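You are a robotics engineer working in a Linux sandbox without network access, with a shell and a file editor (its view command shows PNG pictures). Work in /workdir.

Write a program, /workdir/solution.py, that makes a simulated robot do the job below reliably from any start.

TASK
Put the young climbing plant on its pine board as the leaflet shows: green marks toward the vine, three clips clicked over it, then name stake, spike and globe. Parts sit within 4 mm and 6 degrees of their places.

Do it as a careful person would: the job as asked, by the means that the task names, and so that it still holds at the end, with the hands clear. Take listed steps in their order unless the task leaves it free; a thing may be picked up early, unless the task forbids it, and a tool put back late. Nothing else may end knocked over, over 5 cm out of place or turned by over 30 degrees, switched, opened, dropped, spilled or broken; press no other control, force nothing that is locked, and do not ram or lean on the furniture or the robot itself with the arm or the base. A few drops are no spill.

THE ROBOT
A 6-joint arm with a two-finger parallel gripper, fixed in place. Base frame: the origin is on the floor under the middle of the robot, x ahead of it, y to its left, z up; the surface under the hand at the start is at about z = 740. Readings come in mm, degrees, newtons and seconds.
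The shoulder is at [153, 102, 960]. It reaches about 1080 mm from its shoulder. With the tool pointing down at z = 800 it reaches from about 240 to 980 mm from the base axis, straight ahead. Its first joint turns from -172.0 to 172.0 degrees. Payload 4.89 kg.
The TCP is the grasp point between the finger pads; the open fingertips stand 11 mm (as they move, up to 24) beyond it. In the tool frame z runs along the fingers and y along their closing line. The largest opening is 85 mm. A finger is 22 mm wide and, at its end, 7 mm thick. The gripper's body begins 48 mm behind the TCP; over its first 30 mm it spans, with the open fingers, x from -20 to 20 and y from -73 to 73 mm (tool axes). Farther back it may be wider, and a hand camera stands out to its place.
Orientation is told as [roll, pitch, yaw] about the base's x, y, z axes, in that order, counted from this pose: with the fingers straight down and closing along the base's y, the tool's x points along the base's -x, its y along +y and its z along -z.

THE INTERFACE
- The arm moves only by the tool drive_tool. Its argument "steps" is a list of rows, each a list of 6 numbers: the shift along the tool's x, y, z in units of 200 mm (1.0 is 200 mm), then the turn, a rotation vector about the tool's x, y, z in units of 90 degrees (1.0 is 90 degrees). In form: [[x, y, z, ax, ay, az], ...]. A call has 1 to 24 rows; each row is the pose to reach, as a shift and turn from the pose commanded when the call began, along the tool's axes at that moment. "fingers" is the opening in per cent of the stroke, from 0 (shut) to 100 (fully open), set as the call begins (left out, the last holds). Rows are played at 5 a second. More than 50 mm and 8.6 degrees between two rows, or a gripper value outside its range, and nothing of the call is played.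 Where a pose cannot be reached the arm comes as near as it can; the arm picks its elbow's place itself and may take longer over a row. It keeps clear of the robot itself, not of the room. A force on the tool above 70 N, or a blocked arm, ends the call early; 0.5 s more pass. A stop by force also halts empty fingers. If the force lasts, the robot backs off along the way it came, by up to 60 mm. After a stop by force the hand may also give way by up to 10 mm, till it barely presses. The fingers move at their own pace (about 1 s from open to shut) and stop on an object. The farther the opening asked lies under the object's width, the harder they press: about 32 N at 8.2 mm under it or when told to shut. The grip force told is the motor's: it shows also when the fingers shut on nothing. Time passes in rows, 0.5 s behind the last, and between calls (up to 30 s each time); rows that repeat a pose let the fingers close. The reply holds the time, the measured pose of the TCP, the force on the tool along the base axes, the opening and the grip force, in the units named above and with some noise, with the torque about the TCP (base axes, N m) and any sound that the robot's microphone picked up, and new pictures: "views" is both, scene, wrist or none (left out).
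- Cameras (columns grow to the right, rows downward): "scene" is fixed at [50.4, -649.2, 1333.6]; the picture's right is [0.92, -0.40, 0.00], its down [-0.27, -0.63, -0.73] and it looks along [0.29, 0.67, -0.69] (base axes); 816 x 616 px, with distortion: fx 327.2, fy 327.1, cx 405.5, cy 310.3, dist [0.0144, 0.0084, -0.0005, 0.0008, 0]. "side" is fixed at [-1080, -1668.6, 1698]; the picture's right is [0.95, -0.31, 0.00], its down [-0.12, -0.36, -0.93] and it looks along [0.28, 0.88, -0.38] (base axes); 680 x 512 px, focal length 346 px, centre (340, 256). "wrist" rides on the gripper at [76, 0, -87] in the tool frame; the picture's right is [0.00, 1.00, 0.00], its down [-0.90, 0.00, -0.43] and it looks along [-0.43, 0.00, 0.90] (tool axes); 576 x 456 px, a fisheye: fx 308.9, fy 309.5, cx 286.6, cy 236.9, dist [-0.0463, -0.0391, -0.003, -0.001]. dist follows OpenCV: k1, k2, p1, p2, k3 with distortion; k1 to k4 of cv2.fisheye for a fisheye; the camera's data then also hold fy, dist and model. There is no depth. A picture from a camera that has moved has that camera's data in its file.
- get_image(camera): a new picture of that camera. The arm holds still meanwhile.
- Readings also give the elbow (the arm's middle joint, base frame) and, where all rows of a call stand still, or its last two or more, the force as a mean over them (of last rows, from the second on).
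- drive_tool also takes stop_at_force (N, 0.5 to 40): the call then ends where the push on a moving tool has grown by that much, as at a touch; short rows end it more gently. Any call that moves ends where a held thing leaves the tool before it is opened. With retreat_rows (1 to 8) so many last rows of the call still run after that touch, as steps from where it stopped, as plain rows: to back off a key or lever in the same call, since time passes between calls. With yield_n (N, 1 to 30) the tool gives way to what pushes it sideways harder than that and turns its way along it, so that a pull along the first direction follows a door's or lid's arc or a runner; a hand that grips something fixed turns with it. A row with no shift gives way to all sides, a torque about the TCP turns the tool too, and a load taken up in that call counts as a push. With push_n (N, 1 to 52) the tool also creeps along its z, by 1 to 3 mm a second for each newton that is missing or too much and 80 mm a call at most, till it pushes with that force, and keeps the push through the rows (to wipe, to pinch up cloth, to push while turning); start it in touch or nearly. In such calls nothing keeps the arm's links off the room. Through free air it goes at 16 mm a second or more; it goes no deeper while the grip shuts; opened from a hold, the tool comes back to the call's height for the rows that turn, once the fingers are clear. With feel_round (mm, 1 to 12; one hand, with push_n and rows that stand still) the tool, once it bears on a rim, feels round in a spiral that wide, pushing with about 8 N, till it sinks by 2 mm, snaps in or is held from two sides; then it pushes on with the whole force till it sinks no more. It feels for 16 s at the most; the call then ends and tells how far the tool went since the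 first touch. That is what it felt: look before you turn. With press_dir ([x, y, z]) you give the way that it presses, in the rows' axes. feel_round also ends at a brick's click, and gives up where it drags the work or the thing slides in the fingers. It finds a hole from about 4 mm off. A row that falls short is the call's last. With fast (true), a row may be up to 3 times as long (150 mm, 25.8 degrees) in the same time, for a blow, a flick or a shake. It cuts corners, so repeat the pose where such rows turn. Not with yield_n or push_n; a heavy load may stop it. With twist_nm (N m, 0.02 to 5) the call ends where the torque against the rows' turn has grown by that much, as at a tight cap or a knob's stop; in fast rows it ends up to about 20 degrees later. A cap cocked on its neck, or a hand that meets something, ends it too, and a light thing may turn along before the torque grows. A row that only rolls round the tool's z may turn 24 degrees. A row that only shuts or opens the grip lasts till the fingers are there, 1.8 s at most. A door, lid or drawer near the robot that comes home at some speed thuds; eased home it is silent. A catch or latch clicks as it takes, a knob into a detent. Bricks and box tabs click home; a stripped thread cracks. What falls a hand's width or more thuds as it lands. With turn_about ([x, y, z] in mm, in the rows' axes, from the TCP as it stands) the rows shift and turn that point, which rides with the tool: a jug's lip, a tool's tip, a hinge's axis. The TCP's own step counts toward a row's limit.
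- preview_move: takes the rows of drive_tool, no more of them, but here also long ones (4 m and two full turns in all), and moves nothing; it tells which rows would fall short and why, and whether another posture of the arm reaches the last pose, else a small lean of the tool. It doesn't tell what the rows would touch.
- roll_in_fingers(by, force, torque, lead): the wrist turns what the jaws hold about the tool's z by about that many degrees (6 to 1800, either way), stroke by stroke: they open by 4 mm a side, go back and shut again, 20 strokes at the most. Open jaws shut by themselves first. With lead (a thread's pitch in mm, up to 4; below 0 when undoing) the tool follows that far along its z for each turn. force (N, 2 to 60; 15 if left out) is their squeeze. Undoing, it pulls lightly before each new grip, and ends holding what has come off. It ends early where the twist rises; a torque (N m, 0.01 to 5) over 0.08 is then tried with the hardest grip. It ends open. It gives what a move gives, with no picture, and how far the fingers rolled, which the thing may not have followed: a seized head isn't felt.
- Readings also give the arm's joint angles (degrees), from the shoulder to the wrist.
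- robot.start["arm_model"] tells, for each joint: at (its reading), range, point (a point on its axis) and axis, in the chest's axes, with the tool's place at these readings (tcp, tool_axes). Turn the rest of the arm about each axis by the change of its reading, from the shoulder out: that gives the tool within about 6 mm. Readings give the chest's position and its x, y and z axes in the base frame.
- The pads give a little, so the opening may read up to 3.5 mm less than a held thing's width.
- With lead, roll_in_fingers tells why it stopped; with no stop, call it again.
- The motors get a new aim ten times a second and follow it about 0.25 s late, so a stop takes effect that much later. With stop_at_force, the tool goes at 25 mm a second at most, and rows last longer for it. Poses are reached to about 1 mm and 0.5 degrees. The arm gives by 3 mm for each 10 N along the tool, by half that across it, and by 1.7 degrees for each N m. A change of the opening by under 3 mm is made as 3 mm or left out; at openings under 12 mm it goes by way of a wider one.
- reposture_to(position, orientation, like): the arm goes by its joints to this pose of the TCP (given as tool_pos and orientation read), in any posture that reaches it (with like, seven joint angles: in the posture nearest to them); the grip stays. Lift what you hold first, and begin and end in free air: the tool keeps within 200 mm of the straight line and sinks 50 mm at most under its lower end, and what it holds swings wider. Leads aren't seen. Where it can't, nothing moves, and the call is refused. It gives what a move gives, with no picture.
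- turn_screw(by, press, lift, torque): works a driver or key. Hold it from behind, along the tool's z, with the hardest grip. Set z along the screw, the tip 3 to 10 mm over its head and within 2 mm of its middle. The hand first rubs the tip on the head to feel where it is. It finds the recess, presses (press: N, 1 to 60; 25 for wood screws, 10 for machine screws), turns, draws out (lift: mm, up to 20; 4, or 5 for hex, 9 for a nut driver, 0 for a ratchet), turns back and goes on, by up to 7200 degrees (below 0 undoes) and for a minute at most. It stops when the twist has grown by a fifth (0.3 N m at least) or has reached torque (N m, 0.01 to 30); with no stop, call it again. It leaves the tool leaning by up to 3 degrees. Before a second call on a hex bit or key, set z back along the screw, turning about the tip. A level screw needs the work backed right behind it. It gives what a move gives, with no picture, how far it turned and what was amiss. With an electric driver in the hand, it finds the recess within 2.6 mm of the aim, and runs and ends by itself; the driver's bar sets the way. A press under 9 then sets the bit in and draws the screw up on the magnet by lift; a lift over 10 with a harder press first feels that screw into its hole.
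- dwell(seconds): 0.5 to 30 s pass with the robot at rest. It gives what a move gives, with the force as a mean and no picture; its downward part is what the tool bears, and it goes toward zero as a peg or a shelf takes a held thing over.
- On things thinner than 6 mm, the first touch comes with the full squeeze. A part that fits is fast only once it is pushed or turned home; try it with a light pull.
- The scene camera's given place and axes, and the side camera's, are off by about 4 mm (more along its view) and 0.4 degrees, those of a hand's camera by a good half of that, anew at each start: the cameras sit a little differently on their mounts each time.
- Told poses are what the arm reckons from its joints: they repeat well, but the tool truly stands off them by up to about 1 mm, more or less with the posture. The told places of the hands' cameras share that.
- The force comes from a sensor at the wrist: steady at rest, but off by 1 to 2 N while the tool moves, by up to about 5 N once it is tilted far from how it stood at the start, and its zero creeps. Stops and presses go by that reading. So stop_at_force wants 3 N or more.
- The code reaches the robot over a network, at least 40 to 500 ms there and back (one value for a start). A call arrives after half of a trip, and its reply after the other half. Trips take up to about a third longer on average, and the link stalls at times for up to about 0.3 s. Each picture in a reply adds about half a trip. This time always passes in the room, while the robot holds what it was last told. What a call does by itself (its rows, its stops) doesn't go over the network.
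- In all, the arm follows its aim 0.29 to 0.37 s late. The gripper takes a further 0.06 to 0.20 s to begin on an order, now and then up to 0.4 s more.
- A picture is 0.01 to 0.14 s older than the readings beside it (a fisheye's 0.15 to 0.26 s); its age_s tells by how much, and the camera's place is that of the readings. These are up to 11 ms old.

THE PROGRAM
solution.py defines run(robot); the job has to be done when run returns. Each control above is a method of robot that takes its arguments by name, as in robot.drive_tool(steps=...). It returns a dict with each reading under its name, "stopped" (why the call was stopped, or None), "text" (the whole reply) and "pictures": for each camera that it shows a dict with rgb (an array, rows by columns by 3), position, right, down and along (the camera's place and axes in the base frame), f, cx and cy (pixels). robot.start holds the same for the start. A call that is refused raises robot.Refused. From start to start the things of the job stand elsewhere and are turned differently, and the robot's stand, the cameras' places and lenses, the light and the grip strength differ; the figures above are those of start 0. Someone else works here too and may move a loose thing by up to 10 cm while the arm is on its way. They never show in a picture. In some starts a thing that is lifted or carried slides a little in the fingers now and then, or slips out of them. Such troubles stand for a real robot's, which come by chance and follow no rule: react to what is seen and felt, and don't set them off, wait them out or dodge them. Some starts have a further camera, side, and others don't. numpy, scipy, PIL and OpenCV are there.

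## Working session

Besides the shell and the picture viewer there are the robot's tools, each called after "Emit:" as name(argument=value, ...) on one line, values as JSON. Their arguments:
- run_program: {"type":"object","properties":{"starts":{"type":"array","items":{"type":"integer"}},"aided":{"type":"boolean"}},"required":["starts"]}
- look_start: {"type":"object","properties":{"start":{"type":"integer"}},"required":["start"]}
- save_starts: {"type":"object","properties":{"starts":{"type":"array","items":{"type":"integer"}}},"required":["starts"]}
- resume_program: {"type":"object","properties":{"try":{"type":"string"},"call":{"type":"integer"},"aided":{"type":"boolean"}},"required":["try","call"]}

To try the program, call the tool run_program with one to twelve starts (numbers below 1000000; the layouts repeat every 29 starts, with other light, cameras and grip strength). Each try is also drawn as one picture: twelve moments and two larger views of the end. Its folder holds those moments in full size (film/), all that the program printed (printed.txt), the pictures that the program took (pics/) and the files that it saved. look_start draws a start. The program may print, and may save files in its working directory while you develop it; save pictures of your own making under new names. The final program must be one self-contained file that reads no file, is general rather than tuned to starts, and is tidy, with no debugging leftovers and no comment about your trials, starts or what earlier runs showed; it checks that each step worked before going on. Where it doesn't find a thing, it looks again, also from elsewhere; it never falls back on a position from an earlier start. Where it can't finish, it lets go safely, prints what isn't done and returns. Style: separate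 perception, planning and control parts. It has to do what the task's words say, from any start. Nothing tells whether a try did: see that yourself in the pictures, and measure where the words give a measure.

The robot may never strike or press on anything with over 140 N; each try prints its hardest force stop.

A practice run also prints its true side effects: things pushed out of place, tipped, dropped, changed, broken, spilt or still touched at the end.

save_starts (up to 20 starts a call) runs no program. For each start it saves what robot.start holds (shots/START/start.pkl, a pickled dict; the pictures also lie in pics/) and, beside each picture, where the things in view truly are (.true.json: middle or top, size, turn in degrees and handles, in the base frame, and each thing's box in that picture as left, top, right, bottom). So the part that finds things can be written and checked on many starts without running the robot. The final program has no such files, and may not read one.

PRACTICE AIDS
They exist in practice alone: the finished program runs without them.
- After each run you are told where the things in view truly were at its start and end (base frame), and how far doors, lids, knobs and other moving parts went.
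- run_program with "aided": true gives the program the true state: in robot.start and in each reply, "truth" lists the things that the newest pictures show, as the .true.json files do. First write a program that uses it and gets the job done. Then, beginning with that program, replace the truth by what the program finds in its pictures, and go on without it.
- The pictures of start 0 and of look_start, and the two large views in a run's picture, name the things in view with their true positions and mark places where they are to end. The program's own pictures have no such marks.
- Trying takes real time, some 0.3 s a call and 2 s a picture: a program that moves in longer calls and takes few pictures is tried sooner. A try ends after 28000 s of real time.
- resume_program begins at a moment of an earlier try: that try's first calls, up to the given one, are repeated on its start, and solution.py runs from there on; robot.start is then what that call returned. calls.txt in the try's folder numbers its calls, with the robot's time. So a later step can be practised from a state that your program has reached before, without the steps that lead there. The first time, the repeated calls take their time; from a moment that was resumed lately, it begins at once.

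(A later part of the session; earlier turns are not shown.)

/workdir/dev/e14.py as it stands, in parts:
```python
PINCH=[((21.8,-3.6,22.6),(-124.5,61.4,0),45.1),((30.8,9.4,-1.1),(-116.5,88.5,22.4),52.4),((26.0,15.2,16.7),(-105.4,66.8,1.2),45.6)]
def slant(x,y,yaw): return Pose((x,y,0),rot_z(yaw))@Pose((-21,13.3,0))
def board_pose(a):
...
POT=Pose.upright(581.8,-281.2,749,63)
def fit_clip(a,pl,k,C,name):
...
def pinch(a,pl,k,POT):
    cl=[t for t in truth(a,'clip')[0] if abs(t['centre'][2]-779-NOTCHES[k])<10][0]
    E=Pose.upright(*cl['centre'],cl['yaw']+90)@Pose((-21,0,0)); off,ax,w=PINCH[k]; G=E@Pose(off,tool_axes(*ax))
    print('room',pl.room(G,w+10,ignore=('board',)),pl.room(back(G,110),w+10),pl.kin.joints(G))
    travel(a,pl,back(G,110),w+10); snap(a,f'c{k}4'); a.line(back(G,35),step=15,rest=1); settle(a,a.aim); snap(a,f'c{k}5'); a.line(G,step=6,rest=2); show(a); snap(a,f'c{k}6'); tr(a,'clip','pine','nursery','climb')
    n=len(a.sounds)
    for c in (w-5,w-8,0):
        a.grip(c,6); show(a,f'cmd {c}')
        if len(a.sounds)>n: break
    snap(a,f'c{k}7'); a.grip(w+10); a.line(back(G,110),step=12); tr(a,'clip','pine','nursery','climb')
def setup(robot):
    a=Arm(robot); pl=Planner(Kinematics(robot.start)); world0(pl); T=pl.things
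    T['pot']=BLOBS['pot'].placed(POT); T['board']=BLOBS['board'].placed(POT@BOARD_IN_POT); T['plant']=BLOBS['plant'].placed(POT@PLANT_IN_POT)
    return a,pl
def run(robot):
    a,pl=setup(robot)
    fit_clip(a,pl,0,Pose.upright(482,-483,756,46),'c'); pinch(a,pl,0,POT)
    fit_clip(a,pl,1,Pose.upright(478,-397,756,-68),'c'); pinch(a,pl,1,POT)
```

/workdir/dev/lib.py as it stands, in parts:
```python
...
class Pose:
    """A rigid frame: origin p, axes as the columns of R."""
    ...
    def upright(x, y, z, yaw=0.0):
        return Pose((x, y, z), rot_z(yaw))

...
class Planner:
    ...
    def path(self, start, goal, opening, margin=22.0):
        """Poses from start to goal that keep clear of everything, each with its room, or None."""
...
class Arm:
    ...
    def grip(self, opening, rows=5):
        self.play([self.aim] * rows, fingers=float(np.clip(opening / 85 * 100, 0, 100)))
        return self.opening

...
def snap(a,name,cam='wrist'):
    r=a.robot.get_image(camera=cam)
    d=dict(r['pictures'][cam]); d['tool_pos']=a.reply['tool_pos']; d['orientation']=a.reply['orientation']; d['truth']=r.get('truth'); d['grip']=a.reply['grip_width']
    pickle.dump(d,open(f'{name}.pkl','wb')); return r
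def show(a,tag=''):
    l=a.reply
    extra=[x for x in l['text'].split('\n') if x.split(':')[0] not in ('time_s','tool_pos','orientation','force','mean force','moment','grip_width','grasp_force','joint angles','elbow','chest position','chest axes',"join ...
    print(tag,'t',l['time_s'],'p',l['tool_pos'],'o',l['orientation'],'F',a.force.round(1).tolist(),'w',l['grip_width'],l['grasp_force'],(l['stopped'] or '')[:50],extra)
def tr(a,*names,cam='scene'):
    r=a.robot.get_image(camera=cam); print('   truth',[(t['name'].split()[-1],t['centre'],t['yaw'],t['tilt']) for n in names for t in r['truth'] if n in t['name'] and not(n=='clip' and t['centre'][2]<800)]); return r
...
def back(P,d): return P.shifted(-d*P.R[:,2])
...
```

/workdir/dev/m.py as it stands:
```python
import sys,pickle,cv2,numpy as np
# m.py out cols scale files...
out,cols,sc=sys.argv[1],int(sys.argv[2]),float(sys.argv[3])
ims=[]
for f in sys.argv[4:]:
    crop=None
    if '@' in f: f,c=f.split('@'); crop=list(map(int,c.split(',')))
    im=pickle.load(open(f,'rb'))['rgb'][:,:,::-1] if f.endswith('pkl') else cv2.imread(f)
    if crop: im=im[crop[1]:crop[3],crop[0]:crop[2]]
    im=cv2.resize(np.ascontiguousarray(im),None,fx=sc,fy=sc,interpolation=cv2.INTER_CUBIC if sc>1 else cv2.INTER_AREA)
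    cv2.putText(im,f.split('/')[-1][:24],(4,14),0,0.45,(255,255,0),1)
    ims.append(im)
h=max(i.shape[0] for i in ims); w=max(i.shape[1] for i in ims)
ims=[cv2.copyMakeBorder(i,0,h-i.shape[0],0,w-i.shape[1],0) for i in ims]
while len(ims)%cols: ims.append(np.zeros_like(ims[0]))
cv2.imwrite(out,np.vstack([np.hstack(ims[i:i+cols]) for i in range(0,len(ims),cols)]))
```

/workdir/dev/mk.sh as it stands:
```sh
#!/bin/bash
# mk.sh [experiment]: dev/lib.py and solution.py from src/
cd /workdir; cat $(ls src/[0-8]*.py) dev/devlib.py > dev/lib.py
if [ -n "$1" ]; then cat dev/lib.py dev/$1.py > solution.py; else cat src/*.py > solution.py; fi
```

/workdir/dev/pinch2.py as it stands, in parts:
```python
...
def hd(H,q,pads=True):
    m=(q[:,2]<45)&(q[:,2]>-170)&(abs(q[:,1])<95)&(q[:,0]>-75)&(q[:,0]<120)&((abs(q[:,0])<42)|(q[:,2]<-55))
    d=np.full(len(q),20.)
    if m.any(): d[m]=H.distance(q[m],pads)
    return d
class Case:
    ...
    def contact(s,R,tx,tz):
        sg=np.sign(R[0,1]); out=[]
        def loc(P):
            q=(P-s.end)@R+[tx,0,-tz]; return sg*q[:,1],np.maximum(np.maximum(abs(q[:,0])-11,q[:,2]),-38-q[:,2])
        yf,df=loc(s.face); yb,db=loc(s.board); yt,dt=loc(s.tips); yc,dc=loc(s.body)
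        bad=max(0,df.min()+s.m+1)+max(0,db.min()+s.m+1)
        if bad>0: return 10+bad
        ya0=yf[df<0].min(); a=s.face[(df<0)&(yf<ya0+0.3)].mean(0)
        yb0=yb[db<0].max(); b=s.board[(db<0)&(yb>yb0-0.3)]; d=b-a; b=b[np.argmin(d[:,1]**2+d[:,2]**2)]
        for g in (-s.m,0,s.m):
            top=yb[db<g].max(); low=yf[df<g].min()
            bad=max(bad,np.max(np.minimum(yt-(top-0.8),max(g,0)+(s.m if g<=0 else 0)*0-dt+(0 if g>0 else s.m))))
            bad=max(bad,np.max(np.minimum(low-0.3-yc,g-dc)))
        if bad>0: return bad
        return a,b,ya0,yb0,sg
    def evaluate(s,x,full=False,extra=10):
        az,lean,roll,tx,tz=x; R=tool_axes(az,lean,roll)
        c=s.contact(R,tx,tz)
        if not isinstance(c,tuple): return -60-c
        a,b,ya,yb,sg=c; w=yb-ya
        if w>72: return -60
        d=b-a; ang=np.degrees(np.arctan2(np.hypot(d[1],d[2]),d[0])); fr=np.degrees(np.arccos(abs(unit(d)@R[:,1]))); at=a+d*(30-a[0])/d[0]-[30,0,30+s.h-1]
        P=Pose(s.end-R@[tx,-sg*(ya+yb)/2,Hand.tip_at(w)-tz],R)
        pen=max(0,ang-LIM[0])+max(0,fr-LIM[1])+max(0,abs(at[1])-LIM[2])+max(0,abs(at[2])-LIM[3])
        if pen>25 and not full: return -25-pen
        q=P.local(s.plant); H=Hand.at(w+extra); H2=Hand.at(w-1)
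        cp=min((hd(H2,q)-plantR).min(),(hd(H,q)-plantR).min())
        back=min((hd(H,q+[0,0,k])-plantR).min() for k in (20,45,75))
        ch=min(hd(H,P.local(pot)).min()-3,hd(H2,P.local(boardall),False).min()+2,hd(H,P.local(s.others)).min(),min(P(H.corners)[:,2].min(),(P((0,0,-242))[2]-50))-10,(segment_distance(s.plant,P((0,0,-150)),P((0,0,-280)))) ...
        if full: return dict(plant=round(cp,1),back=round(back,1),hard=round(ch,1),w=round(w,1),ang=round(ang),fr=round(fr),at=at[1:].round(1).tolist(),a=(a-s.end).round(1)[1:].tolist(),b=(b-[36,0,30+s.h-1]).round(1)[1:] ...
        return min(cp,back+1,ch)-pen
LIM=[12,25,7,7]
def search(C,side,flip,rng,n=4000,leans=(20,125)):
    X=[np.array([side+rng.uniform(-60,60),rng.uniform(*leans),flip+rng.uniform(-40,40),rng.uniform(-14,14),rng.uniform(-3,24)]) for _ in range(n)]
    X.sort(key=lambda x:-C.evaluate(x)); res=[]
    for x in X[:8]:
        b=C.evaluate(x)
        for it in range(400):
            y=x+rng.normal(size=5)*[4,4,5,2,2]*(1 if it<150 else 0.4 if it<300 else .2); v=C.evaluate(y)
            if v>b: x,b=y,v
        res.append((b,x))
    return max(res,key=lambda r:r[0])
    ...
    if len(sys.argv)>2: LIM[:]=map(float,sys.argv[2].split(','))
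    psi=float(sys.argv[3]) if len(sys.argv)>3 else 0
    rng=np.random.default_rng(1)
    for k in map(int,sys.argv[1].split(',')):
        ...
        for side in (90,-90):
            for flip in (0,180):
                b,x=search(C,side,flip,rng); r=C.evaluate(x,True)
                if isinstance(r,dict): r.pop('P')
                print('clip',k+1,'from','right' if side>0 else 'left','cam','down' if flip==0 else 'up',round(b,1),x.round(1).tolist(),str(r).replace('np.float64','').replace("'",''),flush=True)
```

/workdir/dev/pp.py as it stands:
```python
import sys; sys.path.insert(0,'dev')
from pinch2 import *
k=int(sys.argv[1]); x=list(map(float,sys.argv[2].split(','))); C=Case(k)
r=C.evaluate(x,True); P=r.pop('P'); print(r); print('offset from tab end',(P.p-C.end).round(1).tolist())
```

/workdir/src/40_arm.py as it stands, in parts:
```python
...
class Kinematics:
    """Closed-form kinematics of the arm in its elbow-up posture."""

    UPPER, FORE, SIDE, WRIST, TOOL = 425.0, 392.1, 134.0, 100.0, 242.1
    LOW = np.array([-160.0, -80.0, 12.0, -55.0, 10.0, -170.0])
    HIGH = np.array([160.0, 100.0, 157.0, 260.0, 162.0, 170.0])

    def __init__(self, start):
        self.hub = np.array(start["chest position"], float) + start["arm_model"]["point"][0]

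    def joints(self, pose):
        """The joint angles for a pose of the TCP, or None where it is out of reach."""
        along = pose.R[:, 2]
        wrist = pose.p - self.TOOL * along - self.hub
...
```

View /workdir/v/a.png

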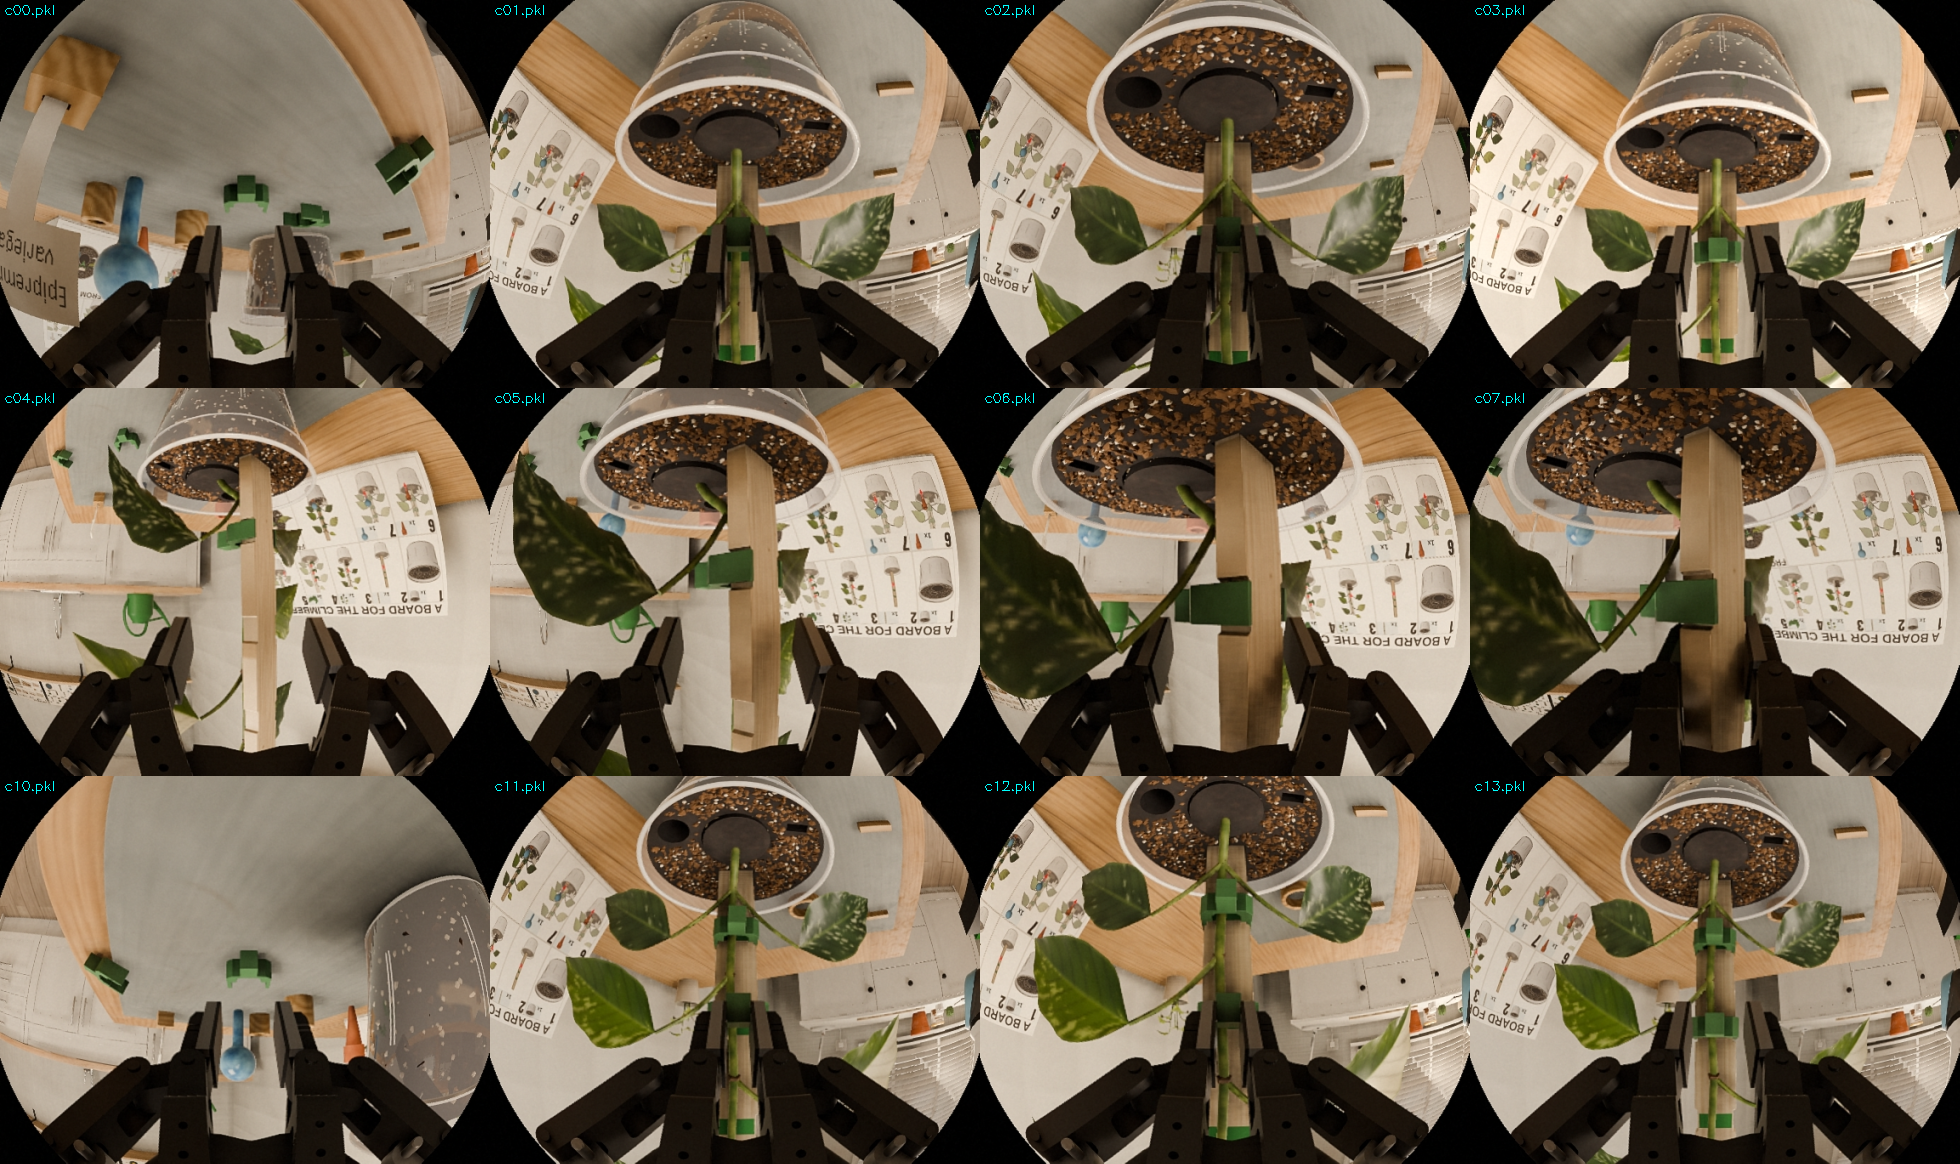

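View /workdir/v/b.png

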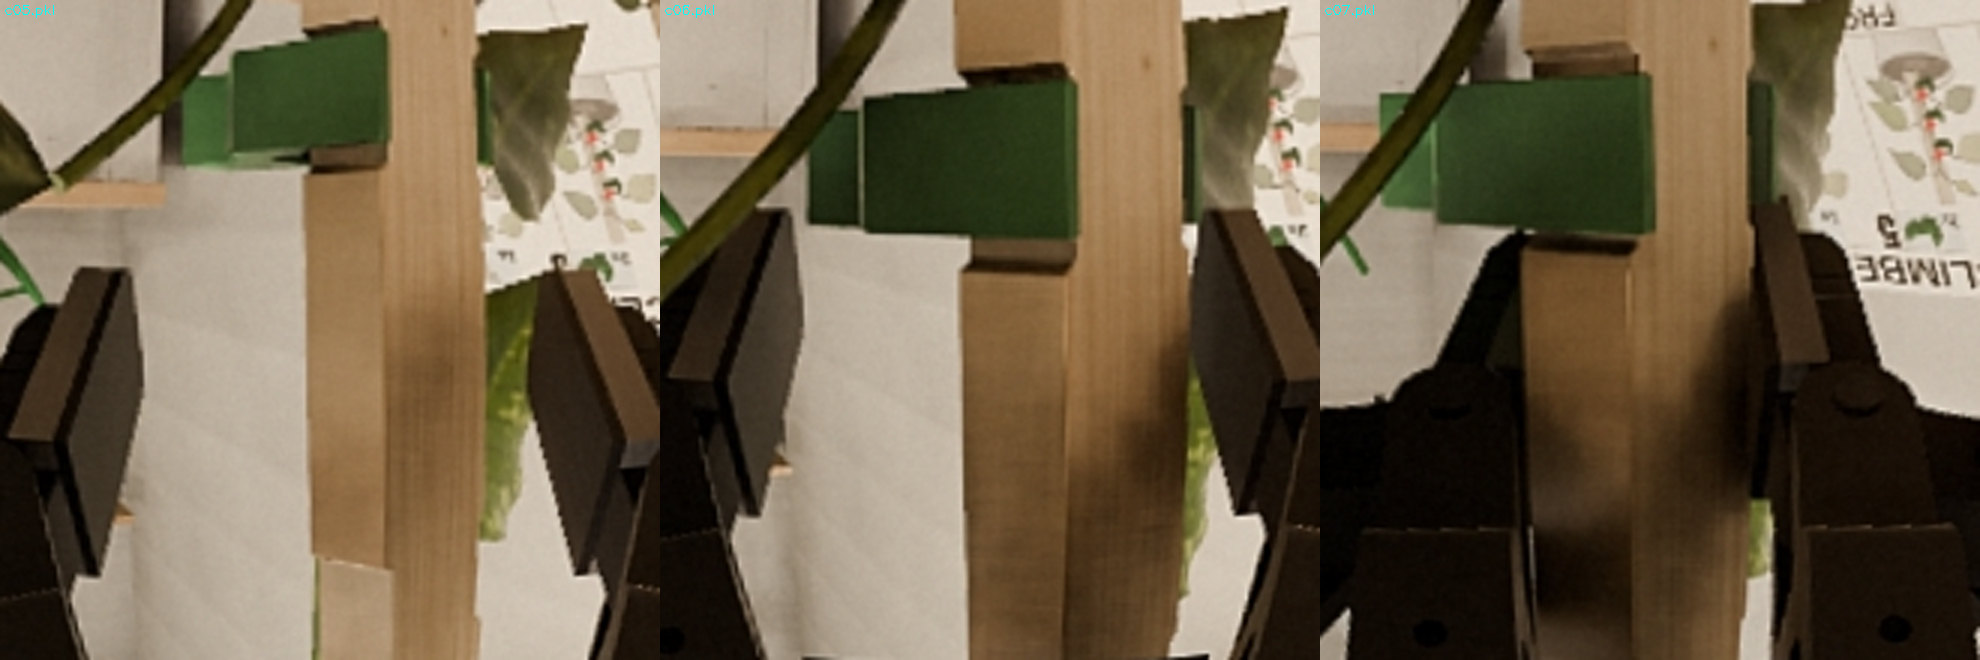

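```bash
cd /workdir
python3 - <<'EOF'
s=open('dev/pinch2.py').read()
s=s.replace("bad=max(0,df.min()+s.m+1)+max(0,db.min()+s.m+1)","bad=max(0,df.min()+DEEP)+max(0,db.min()+DEEP)")
s=s.replace("        yb0=yb[db<0].max();","        bad=max(0,df[(df<0)&(yf<ya0+0.6)].min()+DEEP)\n        if bad>0: return 5+bad\n        yb0=yb[db<0].max();")
s=s.replace("LIM=[12,25,7,7]","LIM=[12,25,7,7]; DEEP=4.5")
s=s.replace("    psi=float(sys.argv[3]) if len(sys.argv)>3 else 0","    psi=float(sys.argv[3]) if len(sys.argv)>3 else 0\n    if len(sys.argv)>4: DEEP=float(sys.argv[4])")
s=s.replace("if full: return dict(plant=","if full: return dict(where=s.plant[np.argmin(hd(H,q)-plantR)].round().tolist(),plant=")
s=s.replace("leans=(20,125)","leans=(20,100)").replace("pen=max(0,ang","pen=max(0,lean-96)+max(0,ang")
s=s.replace("for flip in (0,180):","for flip in (0,):")
open('dev/pinch2.py','w').write(s)
EOF
export OMP_NUM_THREADS=1 OPENBLAS_NUM_THREADS=1; (python3 dev/pinch2.py 0,1,2 22,12,10,12 0 4.5;  python3 dev/pinch2.py 0,1 22,12,10,12 5 4.5;  python3 dev/pinch2.py 0,1 22,12,10,12 -5 4.5 )> /tmp/p18.txt & (python3 dev/pinch2.py 0,1,2 42,12,16,24 0 4.5; python3 dev/pinch2.py 0,1,2 42,12,16,24 0 6) > /tmp/p30.txt; wait; cat /tmp/p18.txt; echo; cat /tmp/p30.txt
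```

```text
clip 1 from right cam down -9.3 [104.4, 76.9, 2.7, 11.1, -2.2] {where: [12.0, -106.0, 220.0], plant: (-9.3), back: (-9.9), hard: (13.0), w: (44.0), ang: 19, fr: 6, at: [6.0, 0.7], a: [-5.8, 4.9], b: [8.0, 0.0]}
clip 1 from left cam down -2.3 [-104.1, 64.4, -5.5, 5.3, -3.5] {where: [15.0, 77.0, 198.0], plant: (-2.3), back: (-3.0), hard: (11.9), w: (43.5), ang: 17, fr: 4, at: [-4.3, 1.7], a: [5.7, 5.8], b: [-6.0, 1.0]}
clip 2 from right cam down -6.2 [104.9, 66.6, 19.3, 9.1, -2.0] {where: [14.0, -72.0, 266.0], plant: (-1.8), back: (-2.7), hard: (11.9), w: (46.1), ang: 26, fr: 8, at: [1.8, -9.3], a: [-5.1, 6.9], b: [3.0, -12.0]}
clip 2 from left cam down -6.7 [-126.7, 22.1, -27.6, -9.6, -1.6] {where: [19.0, 2.0, 352.0], plant: (-5.7), back: (-5.3), hard: (-6.3), w: (44.6), ang: 22, fr: 8, at: [-5.2, -3.3], a: [5.5, 6.5], b: [-7.0, -5.0]}
clip 3 from right cam down 4.2 [105.5, 100.3, -3.9, 0.7, -2.0] {where: [-0.0, -110.0, 323.0], plant: (8.4), back: (9.4), hard: (13.2), w: (44.4), ang: 21, fr: 6, at: [6.9, -0.8], a: [-5.8, -5.2], b: [9.0, 0.0]}
clip 3 from left cam down 11.8 [-103.7, 68.2, -3.8, 7.7, -3.1] {where: [-4.0, 39.0, 372.0], plant: (11.8), back: (12.6), hard: (12.2), w: (43.7), ang: 18, fr: 6, at: [-6.0, 4.2], a: [5.7, 5.2], b: [-8.0, 4.0]}
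clip 1 from right cam down -11.6 [105.7, 78.9, 8.2, 11.7, -2.5] {where: [30.0, -79.0, 192.0], plant: (-11.0), back: (-12.6), hard: (13.2), w: (44.6), ang: 21, fr: 5, at: [6.0, -0.8], a: [-5.7, 6.4], b: [8.0, -2.0]}
clip 1 from left cam down -3.2 [-99.9, 60.2, -1.9, -0.3, -2.1] {where: [10.0, 74.0, 198.0], plant: (-3.2), back: (-4.2), hard: (9.8), w: (43.1), ang: 17, fr: 8, at: [-5.2, 3.9], a: [5.5, 3.1], b: [-7.0, 4.0]}
clip 2 from right cam down -6.9 [106.3, 66.4, 20.8, 10.2, -2.2] {where: [20.0, -69.0, 266.0], plant: (-2.0), back: (-2.6), hard: (12.1), w: (46.3), ang: 27, fr: 7, at: [2.7, -9.3], a: [-5.1, 6.9], b: [4.0, -12.0]}
clip 2 from left cam down -5.0 [-103.4, 88.0, 2.4, -2.2, -1.2] {where: [-17.0, 106.0, 249.0], plant: (-4.3), back: (-6.0), hard: (12.5), w: (44.1), ang: 21, fr: 9, at: [-6.0, 1.9], a: [5.8, -4.3], b: [-8.0, 3.0]}
clip 1 from right cam down -6.8 [105.7, 75.9, 6.3, 9.6, -2.7] {where: [-19.0, -90.0, 206.0], plant: (-6.8), back: (-7.1), hard: (13.3), w: (44.3), ang: 20, fr: 5, at: [6.0, 0.9], a: [-5.8, 6.1], b: [8.0, 0.0]}
clip 1 from left cam down -5.5 [-105.2, 69.0, -4.6, 10.6, -3.3] {where: [16.0, 115.0, 252.0], plant: (-5.3), back: (-6.5), hard: (7.4), w: (44.0), ang: 19, fr: 5, at: [-6.0, 2.5], a: [5.8, 5.5], b: [-8.0, 2.0]}
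clip 2 from right cam down -5.6 [106.4, 40.4, 8.0, -10.4, 1.8] {where: [4.0, -76.0, 353.0], plant: (-3.5), back: (-6.6), hard: (7.1), w: (44.0), ang: 21, fr: 10, at: [5.2, -2.6], a: [-5.7, 5.8], b: [7.0, -4.0]}
clip 2 from left cam down -6.7 [-126.9, 22.3, -26.0, -9.7, -3.3] {where: [19.0, 2.0, 357.0], plant: (-6.1), back: (-6.0), hard: (-6.7), w: (44.6), ang: 22, fr: 6, at: [-5.2, -2.5], a: [5.7, 6.4], b: [-7.0, -4.0]}

clip 1 from right cam down 3.6 [140.6, 64.1, 28.5, 2.8, -1.9] {where: [24.0, -49.0, 186.0], plant: (3.6), back: (5.3), hard: (3.6), w: (53.6), ang: 41, fr: 11, at: [11.9, -17.8], a: [-6.0, 7.0], b: [15.0, -22.0]}
clip 1 from left cam down 6.7 [-125.3, 56.7, -30.2, 6.9, -1.8] {where: [18.0, 58.0, 194.0], plant: (6.8), back: (5.7), hard: (6.7), w: (51.6), ang: 37, fr: 7, at: [-8.6, -15.2], a: [5.6, 7.0], b: [-11.0, -19.0]}
clip 2 from right cam down 8.3 [123.0, 60.6, 31.1, 7.3, -3.0] {where: [16.0, -58.0, 260.0], plant: (8.3), back: (8.1), hard: (8.3), w: (51.7), ang: 37, fr: 6, at: [6.0, -16.9], a: [-5.6, 7.0], b: [8.0, -21.0]}
clip 2 from left cam down 13.6 [-117.4, 91.6, 21.8, -5.3, -1.0] {where: [13.0, 87.0, 197.0], plant: (14.0), back: (12.6), hard: (13.6), w: (54.2), ang: 41, fr: 11, at: [-11.9, 18.7], a: [6.0, -6.6], b: [-15.0, 23.0]}
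clip 3 from right cam down 15.4 [115.2, 92.5, -18.9, -5.2, -0.9] {where: [8.0, -94.0, 368.0], plant: (15.7), back: (14.7), hard: (15.4), w: (52.5), ang: 39, fr: 11, at: [12.0, 16.1], a: [-5.8, -6.8], b: [15.0, 20.0]}
clip 3 from left cam down 11.7 [-102.6, 67.4, -5.8, 6.5, -3.3] {where: [-4.0, 39.0, 372.0], plant: (11.7), back: (12.5), hard: (11.9), w: (43.3), ang: 16, fr: 4, at: [-3.5, 1.7], a: [5.6, 5.9], b: [-5.0, 1.0]}
clip 1 from right cam down 3.3 [140.6, 64.3, 29.8, 2.7, 1.9] {where: [24.0, -49.0, 186.0], plant: (3.4), back: (5.2), hard: (3.3), w: (54.3), ang: 42, fr: 11, at: [11.9, -18.6], a: [-6.0, 7.0], b: [15.0, -23.0]}
clip 1 from left cam down 6.5 [-127.8, 53.5, -29.8, 3.4, -1.4] {where: [18.0, 58.0, 194.0], plant: (6.5), back: (5.6), hard: (6.5), w: (52.0), ang: 38, fr: 9, at: [-7.7, -17.0], a: [5.8, 6.8], b: [-10.0, -21.0]}
clip 2 from right cam down 8.2 [124.0, 58.2, 31.9, 4.6, -1.8] {where: [16.0, -58.0, 260.0], plant: (8.2), back: (7.4), hard: (8.2), w: (52.8), ang: 39, fr: 9, at: [5.2, -19.5], a: [-5.6, 7.0], b: [7.0, -24.0]}
clip 2 from left cam down 13.3 [-116.1, 92.5, 20.4, -5.0, 0.6] {where: [-1.0, 120.0, 245.0], plant: (14.0), back: (12.3), hard: (13.5), w: (53.5), ang: 41, fr: 12, at: [-12.0, 17.8], a: [5.8, -6.8], b: [-15.0, 22.0]}
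clip 3 from right cam down 14.6 [114.5, 92.1, -19.0, -6.5, 0.3] {where: [7.0, -97.0, 363.0], plant: (14.6), back: (13.6), hard: (14.6), w: (52.2), ang: 39, fr: 10, at: [12.0, 15.3], a: [-5.8, -6.8], b: [15.0, 19.0]}
clip 3 from left cam down 11.0 [-125.6, 68.7, -20.7, 4.2, -0.4] {where: [0.0, 32.0, 370.0], plant: (11.0), back: (13.3), hard: (14.0), w: (52.6), ang: 39, fr: 11, at: [-11.9, -16.1], a: [6.0, 6.6], b: [-15.0, -20.0]}
```

```bash
cd /workdir; sed -i 's/157.0, 260.0, 162.0, 170.0/157.0, 268.0, 162.0, 170.0/' src/40_arm.py; dev/mk.sh; for p in "0 -127.8,53.5,-29.8,3.4,-1.4" "1 -116,90,20.4,-5,0.6" "2 -125.6,68.7,-20.7,4.2,-0.4"; do python3 dev/pp.py $p | sed 's/np.float64//g'; done
```

```text
{'where': [-1.0, 120.0, 245.0], 'plant': (9.8), 'back': (7.4), 'hard': (12.7), 'w': (53.5), 'ang': 41, 'fr': 11, 'at': [-11.9, 17.8], 'a': [6.0, -6.6], 'b': [-15.0, 22.0]}
offset from tab end [28.6, 8.0, 2.9]
{'where': [0.0, 32.0, 370.0], 'plant': (11.0), 'back': (13.3), 'hard': (13.9), 'w': (52.6), 'ang': 39, 'fr': 11, 'at': [-11.9, -16.1], 'a': [6.0, 6.6], 'b': [-15.0, -20.0]}
offset from tab end [29.6, 4.4, 4.2]Traceback (most recent call last):
  File "/workdir/dev/pp.py", line 4, in <module>
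    r=C.evaluate(x,True); P=r.pop('P'); print(r); print('offset from tab end',(P.p-C.end).round(1).tolist())
                            ^^^^^
AttributeError: 'numpy.float64' object has no attribute 'pop'. Did you mean: 'ptp'?
```

```bash
cd /workdir; sed -i 's/yt-(top-0.8)/yt-(top-2.0)/; s/pen=max(0,lean-96)/pen=max(0,lean-91)/' dev/pinch2.py; cat > dev/pinch3.py <<'EOF'
import sys; sys.path.insert(0,'dev')
import pinch2 as p; from pinch2 import *
p.LIM[:]=map(float,sys.argv[1].split(',')); p.DEEP=float(sys.argv[2]); rng=np.random.default_rng(0)
for k,x0 in ((0,[-127.8,53.5,-29.8,3.4,-1.4]),(1,[-116,90,20.4,-5,0.6]),(2,[-125.6,68.7,-20.7,4.2,-0.4])):
    C=Case(k); res=[]
    for rep in range(3):
        x=np.array(x0); b=C.evaluate(x)
        for it in range(700):
            y=x+rng.normal(size=5)*[4,4,5,2,2]*(1.5 if it<200 else 0.6 if it<450 else .25); y=np.round(y*2)/2; v=C.evaluate(y)
            if v>b: x,b=y,v
        res.append((b,x))
    b,x=max(res,key=lambda r:r[0]); r=C.evaluate(x,True); P=r.pop('P'); print(k,round(b,1),x.tolist(),(P.p-C.end).round(1).tolist(),str(r).replace('np.float64','').replace("'",''))
EOF
export OMP_NUM_THREADS=1 OPENBLAS_NUM_THREADS=1; python3 dev/pinch3.py 42,12,16,24 6 > /tmp/a & python3 dev/pinch3.py 36,12,16,24 5.5; wait; cat /tmp/a
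```

```text
0 4.1 [-124.0, 56.5, -33.5, 5.5, -2.0] [30.2, 7.2, 6.3] {where: [18.0, 58.0, 194.0], plant: (6.7), back: (5.1), hard: (6.4), w: (52.2), ang: 38, fr: 8, at: [-4.3, -18.6], a: [5.6, 7.0], b: [-6.0, -23.0]}
1 8.5 [-116.5, 91.0, 22.0, -7.0, 0.5] [29.2, 7.6, 1.3] {where: [9.0, 95.0, 293.0], plant: (13.1), back: (12.2), hard: (12.6), w: (53.4), ang: 40, fr: 9, at: [-11.9, 17.0], a: [6.0, -6.6], b: [-15.0, 21.0]}
2 9.3 [-108.0, 67.5, -22.5, 4.0, -2.0] [27.2, 15.4, 4.8] {where: [4.0, 120.0, 276.0], plant: (9.3), back: (10.7), hard: (12.6), w: (49.1), ang: 34, fr: 12, at: [-0.9, -16.1], a: [5.4, 6.8], b: [-2.0, -20.0]}
0 6.4 [-126.0, 54.0, -35.0, 2.0, -1.0] [29.7, 7.8, 3.5] {where: [18.0, 58.0, 194.0], plant: (6.4), back: (5.7), hard: (6.4), w: (53.7), ang: 41, fr: 11, at: [-2.6, -22.1], a: [5.6, 7.0], b: [-4.0, -27.0]}
1 12.4 [-116.0, 91.0, 22.0, -7.5, 0.5] [29.3, 7.8, 0.8] {where: [9.0, 95.0, 293.0], plant: (12.4), back: (11.8), hard: (13.0), w: (53.4), ang: 40, fr: 9, at: [-11.9, 17.0], a: [6.0, -6.6], b: [-15.0, 21.0]}
2 11.0 [-127.5, 73.0, -26.0, 7.0, -0.5] [30.2, 2.9, 3.2] {where: [-4.0, 41.0, 373.0], plant: (11.0), back: (13.7), hard: (11.0), w: (53.8), ang: 40, fr: 7, at: [-11.9, -16.9], a: [6.0, 7.0], b: [-15.0, -21.0]}
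```

```bash
cd /workdir; python3 - <<'EOF'
s=open('dev/e14.py').read()
s=s[:s.index('def run(')]
s='PINCH=[((30.2,7.2,6.3),(-124,56.5,-33.5),52.2),((29.3,7.8,0.8),(-116,91,22),53.4),((30.2,2.9,3.2),(-127.5,73,-26),53.8)]\n'+s[s.index('def slant'):]
s=s.replace('for c in (w-5,w-8,0):','for c in (w-3.5,w-7,w-10.5,w-14):').replace('back(G,110)','back(G,90)')
s=s.replace("snap(a,f'c{k}7'); a.grip(w+10)","a.grip(w-16); show(a,'more'); snap(a,f'c{k}7'); tr(a,'clip','pine','nursery','climb'); a.grip(w+10)")
open('dev/e15.py','w').write(s+'''def run(robot):
    a,pl=setup(robot)
    pinch(a,pl,0,POT)
    fit_clip(a,pl,1,Pose.upright(478,-397,756,-68),'c'); pinch(a,pl,1,POT)
''')
EOF
dev/mk.sh e15
```

```text
(no output)
```

Emit:
resume_program(try="runs/021_start0", call=81, aided=true)

```text
start 0: the program crashed; ended at 277 s after 48 calls; force stops 0; side effects: none; picture: runs/022_start0/film.png
truly, at the start (base frame, mm): filled nursery pot middle [581.0, -280.0, 811.0], turned -91.0 degrees; notched pine board middle [431.0, -66.0, 767.0], turned -1.0 degrees; young climbing plant middle [580.0, -30.0, 918.0], turned -91.0 degrees; white name stake middle [435.0, -627.0, 797.0], turned -91.0 degrees; clay watering spike middle [668.0, -480.0, 788.0], turned 149.0 degrees; blue watering globe middle [529.0, -553.0, 797.0], turned -31.0 degrees; green vine clip middle [478.0, -397.0, 756.0], turned -158.0 degrees; green vine clip middle [482.0, -483.0, 756.0], turned -44.0 degrees; green vine clip middle [366.0, -449.0, 754.0], turned -92.0 degrees; staking kit board middle [536.0, -279.0, 761.0], turned -91.0 degrees; staking leaflet middle [905.0, -414.0, 873.0], turned -104.0 degrees
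truly, at the end (base frame, mm): filled nursery pot middle [582.0, -281.0, 811.0], turned -27.0 degrees; notched pine board middle [597.0, -252.0, 979.0], turned -27.0 degrees; young climbing plant middle [579.0, -287.0, 980.0], turned -27.0 degrees; white name stake middle [435.0, -627.0, 797.0], turned -91.0 degrees; clay watering spike middle [668.0, -480.0, 788.0], turned 149.0 degrees; blue watering globe middle [529.0, -553.0, 797.0], turned -31.0 degrees; green vine clip middle [590.0, -264.0, 994.0], turned -27.0 degrees; green vine clip middle [590.0, -264.0, 924.0], turned -27.0 degrees; green vine clip middle [366.0, -449.0, 754.0], turned -92.0 degrees; staking kit board middle [536.0, -279.0, 761.0], turned -91.0 degrees; staking leaflet middle [905.0, -414.0, 873.0], turned -104.0 degrees
truly, parts that move: mailer right front ear turns from 90 (shut) to 0 (open) degrees: -0 at the start, -0 to -0 on the way, -0 at the end; mailer right inner wall turns from 90 (shut) to 0 (open) degrees: 0 at the start, 0 to 0 on the way, 0 at the end; mailer front wall turns from 90 (shut) to 0 (open) degrees: 0 at the start, 0 to 0 on the way, 0 at the end; mailer right outer wall turns from 90 (shut) to 0 (open) degrees: -0 at the start, -0 to -0 on the way, -0 at the end
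89)]
(-12, -15.5, 12) t 258.7 p [579.2, -314.9, 1013.7] o [0.1, -44.4, 74.7] F [-1.0, -2.5, -2.6] w 12.0 31.7  []
(-3.2, -15.5, 12) t 260.5 p [583.2, -307.6, 1013.9] o [0.1, -44.4, 74.7] F [-0.8, -2.8, -2.2] w 12.0 31.5  []
(-3.2, -11.5, 12) t 262.0 p [579.9, -304.9, 1013.6] o [0.1, -44.4, 74.7] F [-0.5, -2.8, -2.7] w 12.0 31.6  []
(-3.2, -11.5, 6) t 264.0 p [574.9, -302.5, 1014.2] o [0.2, -44.5, 68.9] F [-0.6, -3.1, -2.7] w 12.0 31.4  []
(-3.2, -11.8, 0) t 266.0 p [571.1, -298.7, 1013.9] o [-0.2, -44.6, 63.0] F [-0.3, -3.4, -2.8] w 12.0 31.4  []
(0, -13.3, 0) t 267.4 p [574.3, -297.0, 1013.7] o [-0.1, -44.6, 63.0] F [-0.6, -3.3, -2.7] w 12.0 31.6  []
(6.7, -13.3, 0) t 269.0 p [576.9, -291.0, 1013.6] o [-0.1, -44.6, 63.0] F [-0.6, -3.5, -3.5] w 12.0 32.1  []
(9, -13.3, 0) t 270.4 p [577.3, -289.6, 1013.6] o [-0.1, -44.4, 63.0] F [-1.6, -5.4, -3.4] w 12.0 31.9  []
(11, -13.3, 0) t 271.8 p [579.0, -287.8, 1013.9] o [-0.1, -44.5, 63.0] F [-1.9, -5.4, -3.1] w 12.0 31.8  []
   truth [('clip', [593.0, -261.0, 995.0], -27.0, 90), ('clip', [592.0, -262.0, 925.0], -27.0, 88), ('board', [599.0, -249.0, 979.0], -27.0, 88), ('pot', [582.0, -280.0, 812.0], -27.0, 1)]
   truth [('clip', [590.0, -264.0, 994.0], -27.0, 89), ('clip', [590.0, -264.0, 924.0], -27.0, 89), ('board', [597.0, -252.0, 979.0], -27.0, 89), ('pot', [582.0, -281.0, 811.0], -27.0, 0), ('plant', [579.0, -287.0, 980.0], -27.0, 0)]
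   truth [('clip', [590.0, -264.0, 994.0], -27.0, 89), ('clip', [590.0, -264.0, 924.0], -27.0, 89)]
room 13.261682764958124 -inf [-29.26056054  42.20543317 126.28977156 259.58761896 113.73560172
  21.56024042]
Traceback (most recent call last):
  File "solution.py", line 705, in run
    fit_clip(a,pl,1,Pose.upright(478,-397,756,-68),'c'); pinch(a,pl,1,POT)
                                                         ~~~~~^^^^^^^^^^^^
  File "solution.py", line 692, in pinch
    travel(a,pl,back(G,90),w+10); snap(a,f'c{k}4'); a.line(back(G,35),step=15,rest=1); settle(a,a.aim); snap(a,f'c{k}5'); a.line(G,step=6,rest=2); show(a); snap(a,f'c{k}6'); tr(a,'clip','pine','nursery','climb')
    ~~~~~~^^^^^^^^^^^^^^^^^^^^^^
  File "solution.py", line 642, in travel
    if P is None: raise Trouble('no path')
                  ^^^^^^^^^^^^^^^^^^^^^^^^
<run_path>.Trouble: no path
```

```bash
cd /workdir; cut -c1-270 runs/022_start0/printed.txt;  R=runs/022_start0;  python3 dev/m.py v/b.png 4 2 $R/c06.pkl@180,180,400,420 $R/c07.pkl@180,180,400,420 $R/c16.pkl@180,180,400,420 $R/c17.pkl@180,180,400,420
```

```text
   truth [('clip', [590.0, -265.0, 924.0], -27.0, 89)]
room 7.831078482782825 18.73703675817464 [-28.04286848  26.31786865 128.742293   206.79290233 116.9776813
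 -13.81049272]
 t 197.8 p [587.9, -253.8, 930.7] o [-39.7, -44.3, -11.0] F [-1.5, 0.5, -1.4] w 62.8 0.0  []
   truth [('clip', [590.0, -265.0, 924.0], -27.0, 89), ('board', [597.0, -251.0, 979.0], -27.0, 89), ('pot', [582.0, -281.0, 811.0], -27.0, 0), ('plant', [579.0, -288.0, 980.0], -27.0, 0)]
cmd 48.7 t 200.7 p [587.8, -253.9, 931.0] o [-39.7, -44.3, -11.0] F [-1.9, 0.0, -0.7] w 50.8 4.0  []
cmd 45.2 t 203.1 p [587.7, -253.8, 931.1] o [-39.2, -44.5, -11.2] F [-1.7, 0.2, -1.0] w 50.4 12.8  []
cmd 41.7 t 209.9 p [587.9, -253.1, 932.1] o [-39.1, -44.4, -11.3] F [-1.8, 0.3, 1.2] w 49.2 19.6  ['heard: snap']
more t 216.5 p [587.9, -252.9, 932.1] o [-39.2, -44.6, -11.1] F [-1.7, 0.4, 1.3] w 49.2 30.5  []
   truth [('clip', [591.0, -264.0, 924.0], -27.0, 89), ('board', [597.0, -251.0, 979.0], -27.0, 89), ('pot', [582.0, -281.0, 811.0], -27.0, 0), ('plant', [579.0, -287.0, 980.0], -27.0, 0)]
   truth [('clip', [590.0, -264.0, 924.0], -27.0, 89), ('board', [597.0, -251.0, 979.0], -27.0, 89), ('pot', [582.0, -281.0, 811.0], -27.0, 0), ('plant', [579.0, -287.0, 980.0], -27.0, 0)]
grasp t 237.7 p [467.0, -368.8, 774.2] o [0.4, -44.9, -68.5] F [-1.0, 1.4, -0.5] w 12.0 31.7  []
   truth [('board', [597.0, -252.0, 979.0], -27.0, 89)]
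(-12, -15.5, 12) t 258.7 p [579.2, -314.9, 1013.7] o [0.1, -44.4, 74.7] F [-1.0, -2.5, -2.6] w 12.0 31.7  []
(-3.2, -15.5, 12) t 260.5 p [583.2, -307.6, 1013.9] o [0.1, -44.4, 74.7] F [-0.8, -2.8, -2.2] w 12.0 31.5  []
(-3.2, -11.5, 12) t 262.0 p [579.9, -304.9, 1013.6] o [0.1, -44.4, 74.7] F [-0.5, -2.8, -2.7] w 12.0 31.6  []
(-3.2, -11.5, 6) t 264.0 p [574.9, -302.5, 1014.2] o [0.2, -44.5, 68.9] F [-0.6, -3.1, -2.7] w 12.0 31.4  []
(-3.2, -11.8, 0) t 266.0 p [571.1, -298.7, 1013.9] o [-0.2, -44.6, 63.0] F [-0.3, -3.4, -2.8] w 12.0 31.4  []
(0, -13.3, 0) t 267.4 p [574.3, -297.0, 1013.7] o [-0.1, -44.6, 63.0] F [-0.6, -3.3, -2.7] w 12.0 31.6  []
(6.7, -13.3, 0) t 269.0 p [576.9, -291.0, 1013.6] o [-0.1, -44.6, 63.0] F [-0.6, -3.5, -3.5] w 12.0 32.1  []
(9, -13.3, 0) t 270.4 p [577.3, -289.6, 1013.6] o [-0.1, -44.4, 63.0] F [-1.6, -5.4, -3.4] w 12.0 31.9  []
(11, -13.3, 0) t 271.8 p [579.0, -287.8, 1013.9] o [-0.1, -44.5, 63.0] F [-1.9, -5.4, -3.1] w 12.0 31.8  []
   truth [('clip', [593.0, -261.0, 995.0], -27.0, 90), ('clip', [592.0, -262.0, 925.0], -27.0, 88), ('board', [599.0, -249.0, 979.0], -27.0, 88), ('pot', [582.0, -280.0, 812.0], -27.0, 1)]
   truth [('clip', [590.0, -264.0, 994.0], -27.0, 89), ('clip', [590.0, -264.0, 924.0], -27.0, 89), ('board', [597.0, -252.0, 979.0], -27.0, 89), ('pot', [582.0, -281.0, 811.0], -27.0, 0), ('plant', [579.0, -287.0, 980.0], -27.0, 0)]
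   truth [('clip', [590.0, -264.0, 994.0], -27.0, 89), ('clip', [590.0, -264.0, 924.0], -27.0, 89)]
room 13.261682764958124 -inf [-29.26056054  42.20543317 126.28977156 259.58761896 113.73560172
  21.56024042]
Traceback (most recent call last):
  File "solution.py", line 705, in run
    fit_clip(a,pl,1,Pose.upright(478,-397,756,-68),'c'); pinch(a,pl,1,POT)
                                                         ~~~~~^^^^^^^^^^^^
  File "solution.py", line 692, in pinch
    travel(a,pl,back(G,90),w+10); snap(a,f'c{k}4'); a.line(back(G,35),step=15,rest=1); settle(a,a.aim); snap(a,f'c{k}5'); a.line(G,step=6,rest=2); show(a); snap(a,f'c{k}6'); tr(a,'clip','pine','nursery','climb')
    ~~~~~~^^^^^^^^^^^^^^^^^^^^^^
  File "solution.py", line 642, in travel
    if P is None: raise Trouble('no path')
                  ^^^^^^^^^^^^^^^^^^^^^^^^
<run_path>.Trouble: no pathTraceback (most recent call last):
  File "/workdir/dev/m.py", line 8, in <module>
    im=pickle.load(open(f,'rb'))['rgb'][:,:,::-1] if f.endswith('pkl') else cv2.imread(f)
                   ~~~~^^^^^^^^
FileNotFoundError: [Errno 2] No such file or directory: 'runs/022_start0/c16.pkl'
```

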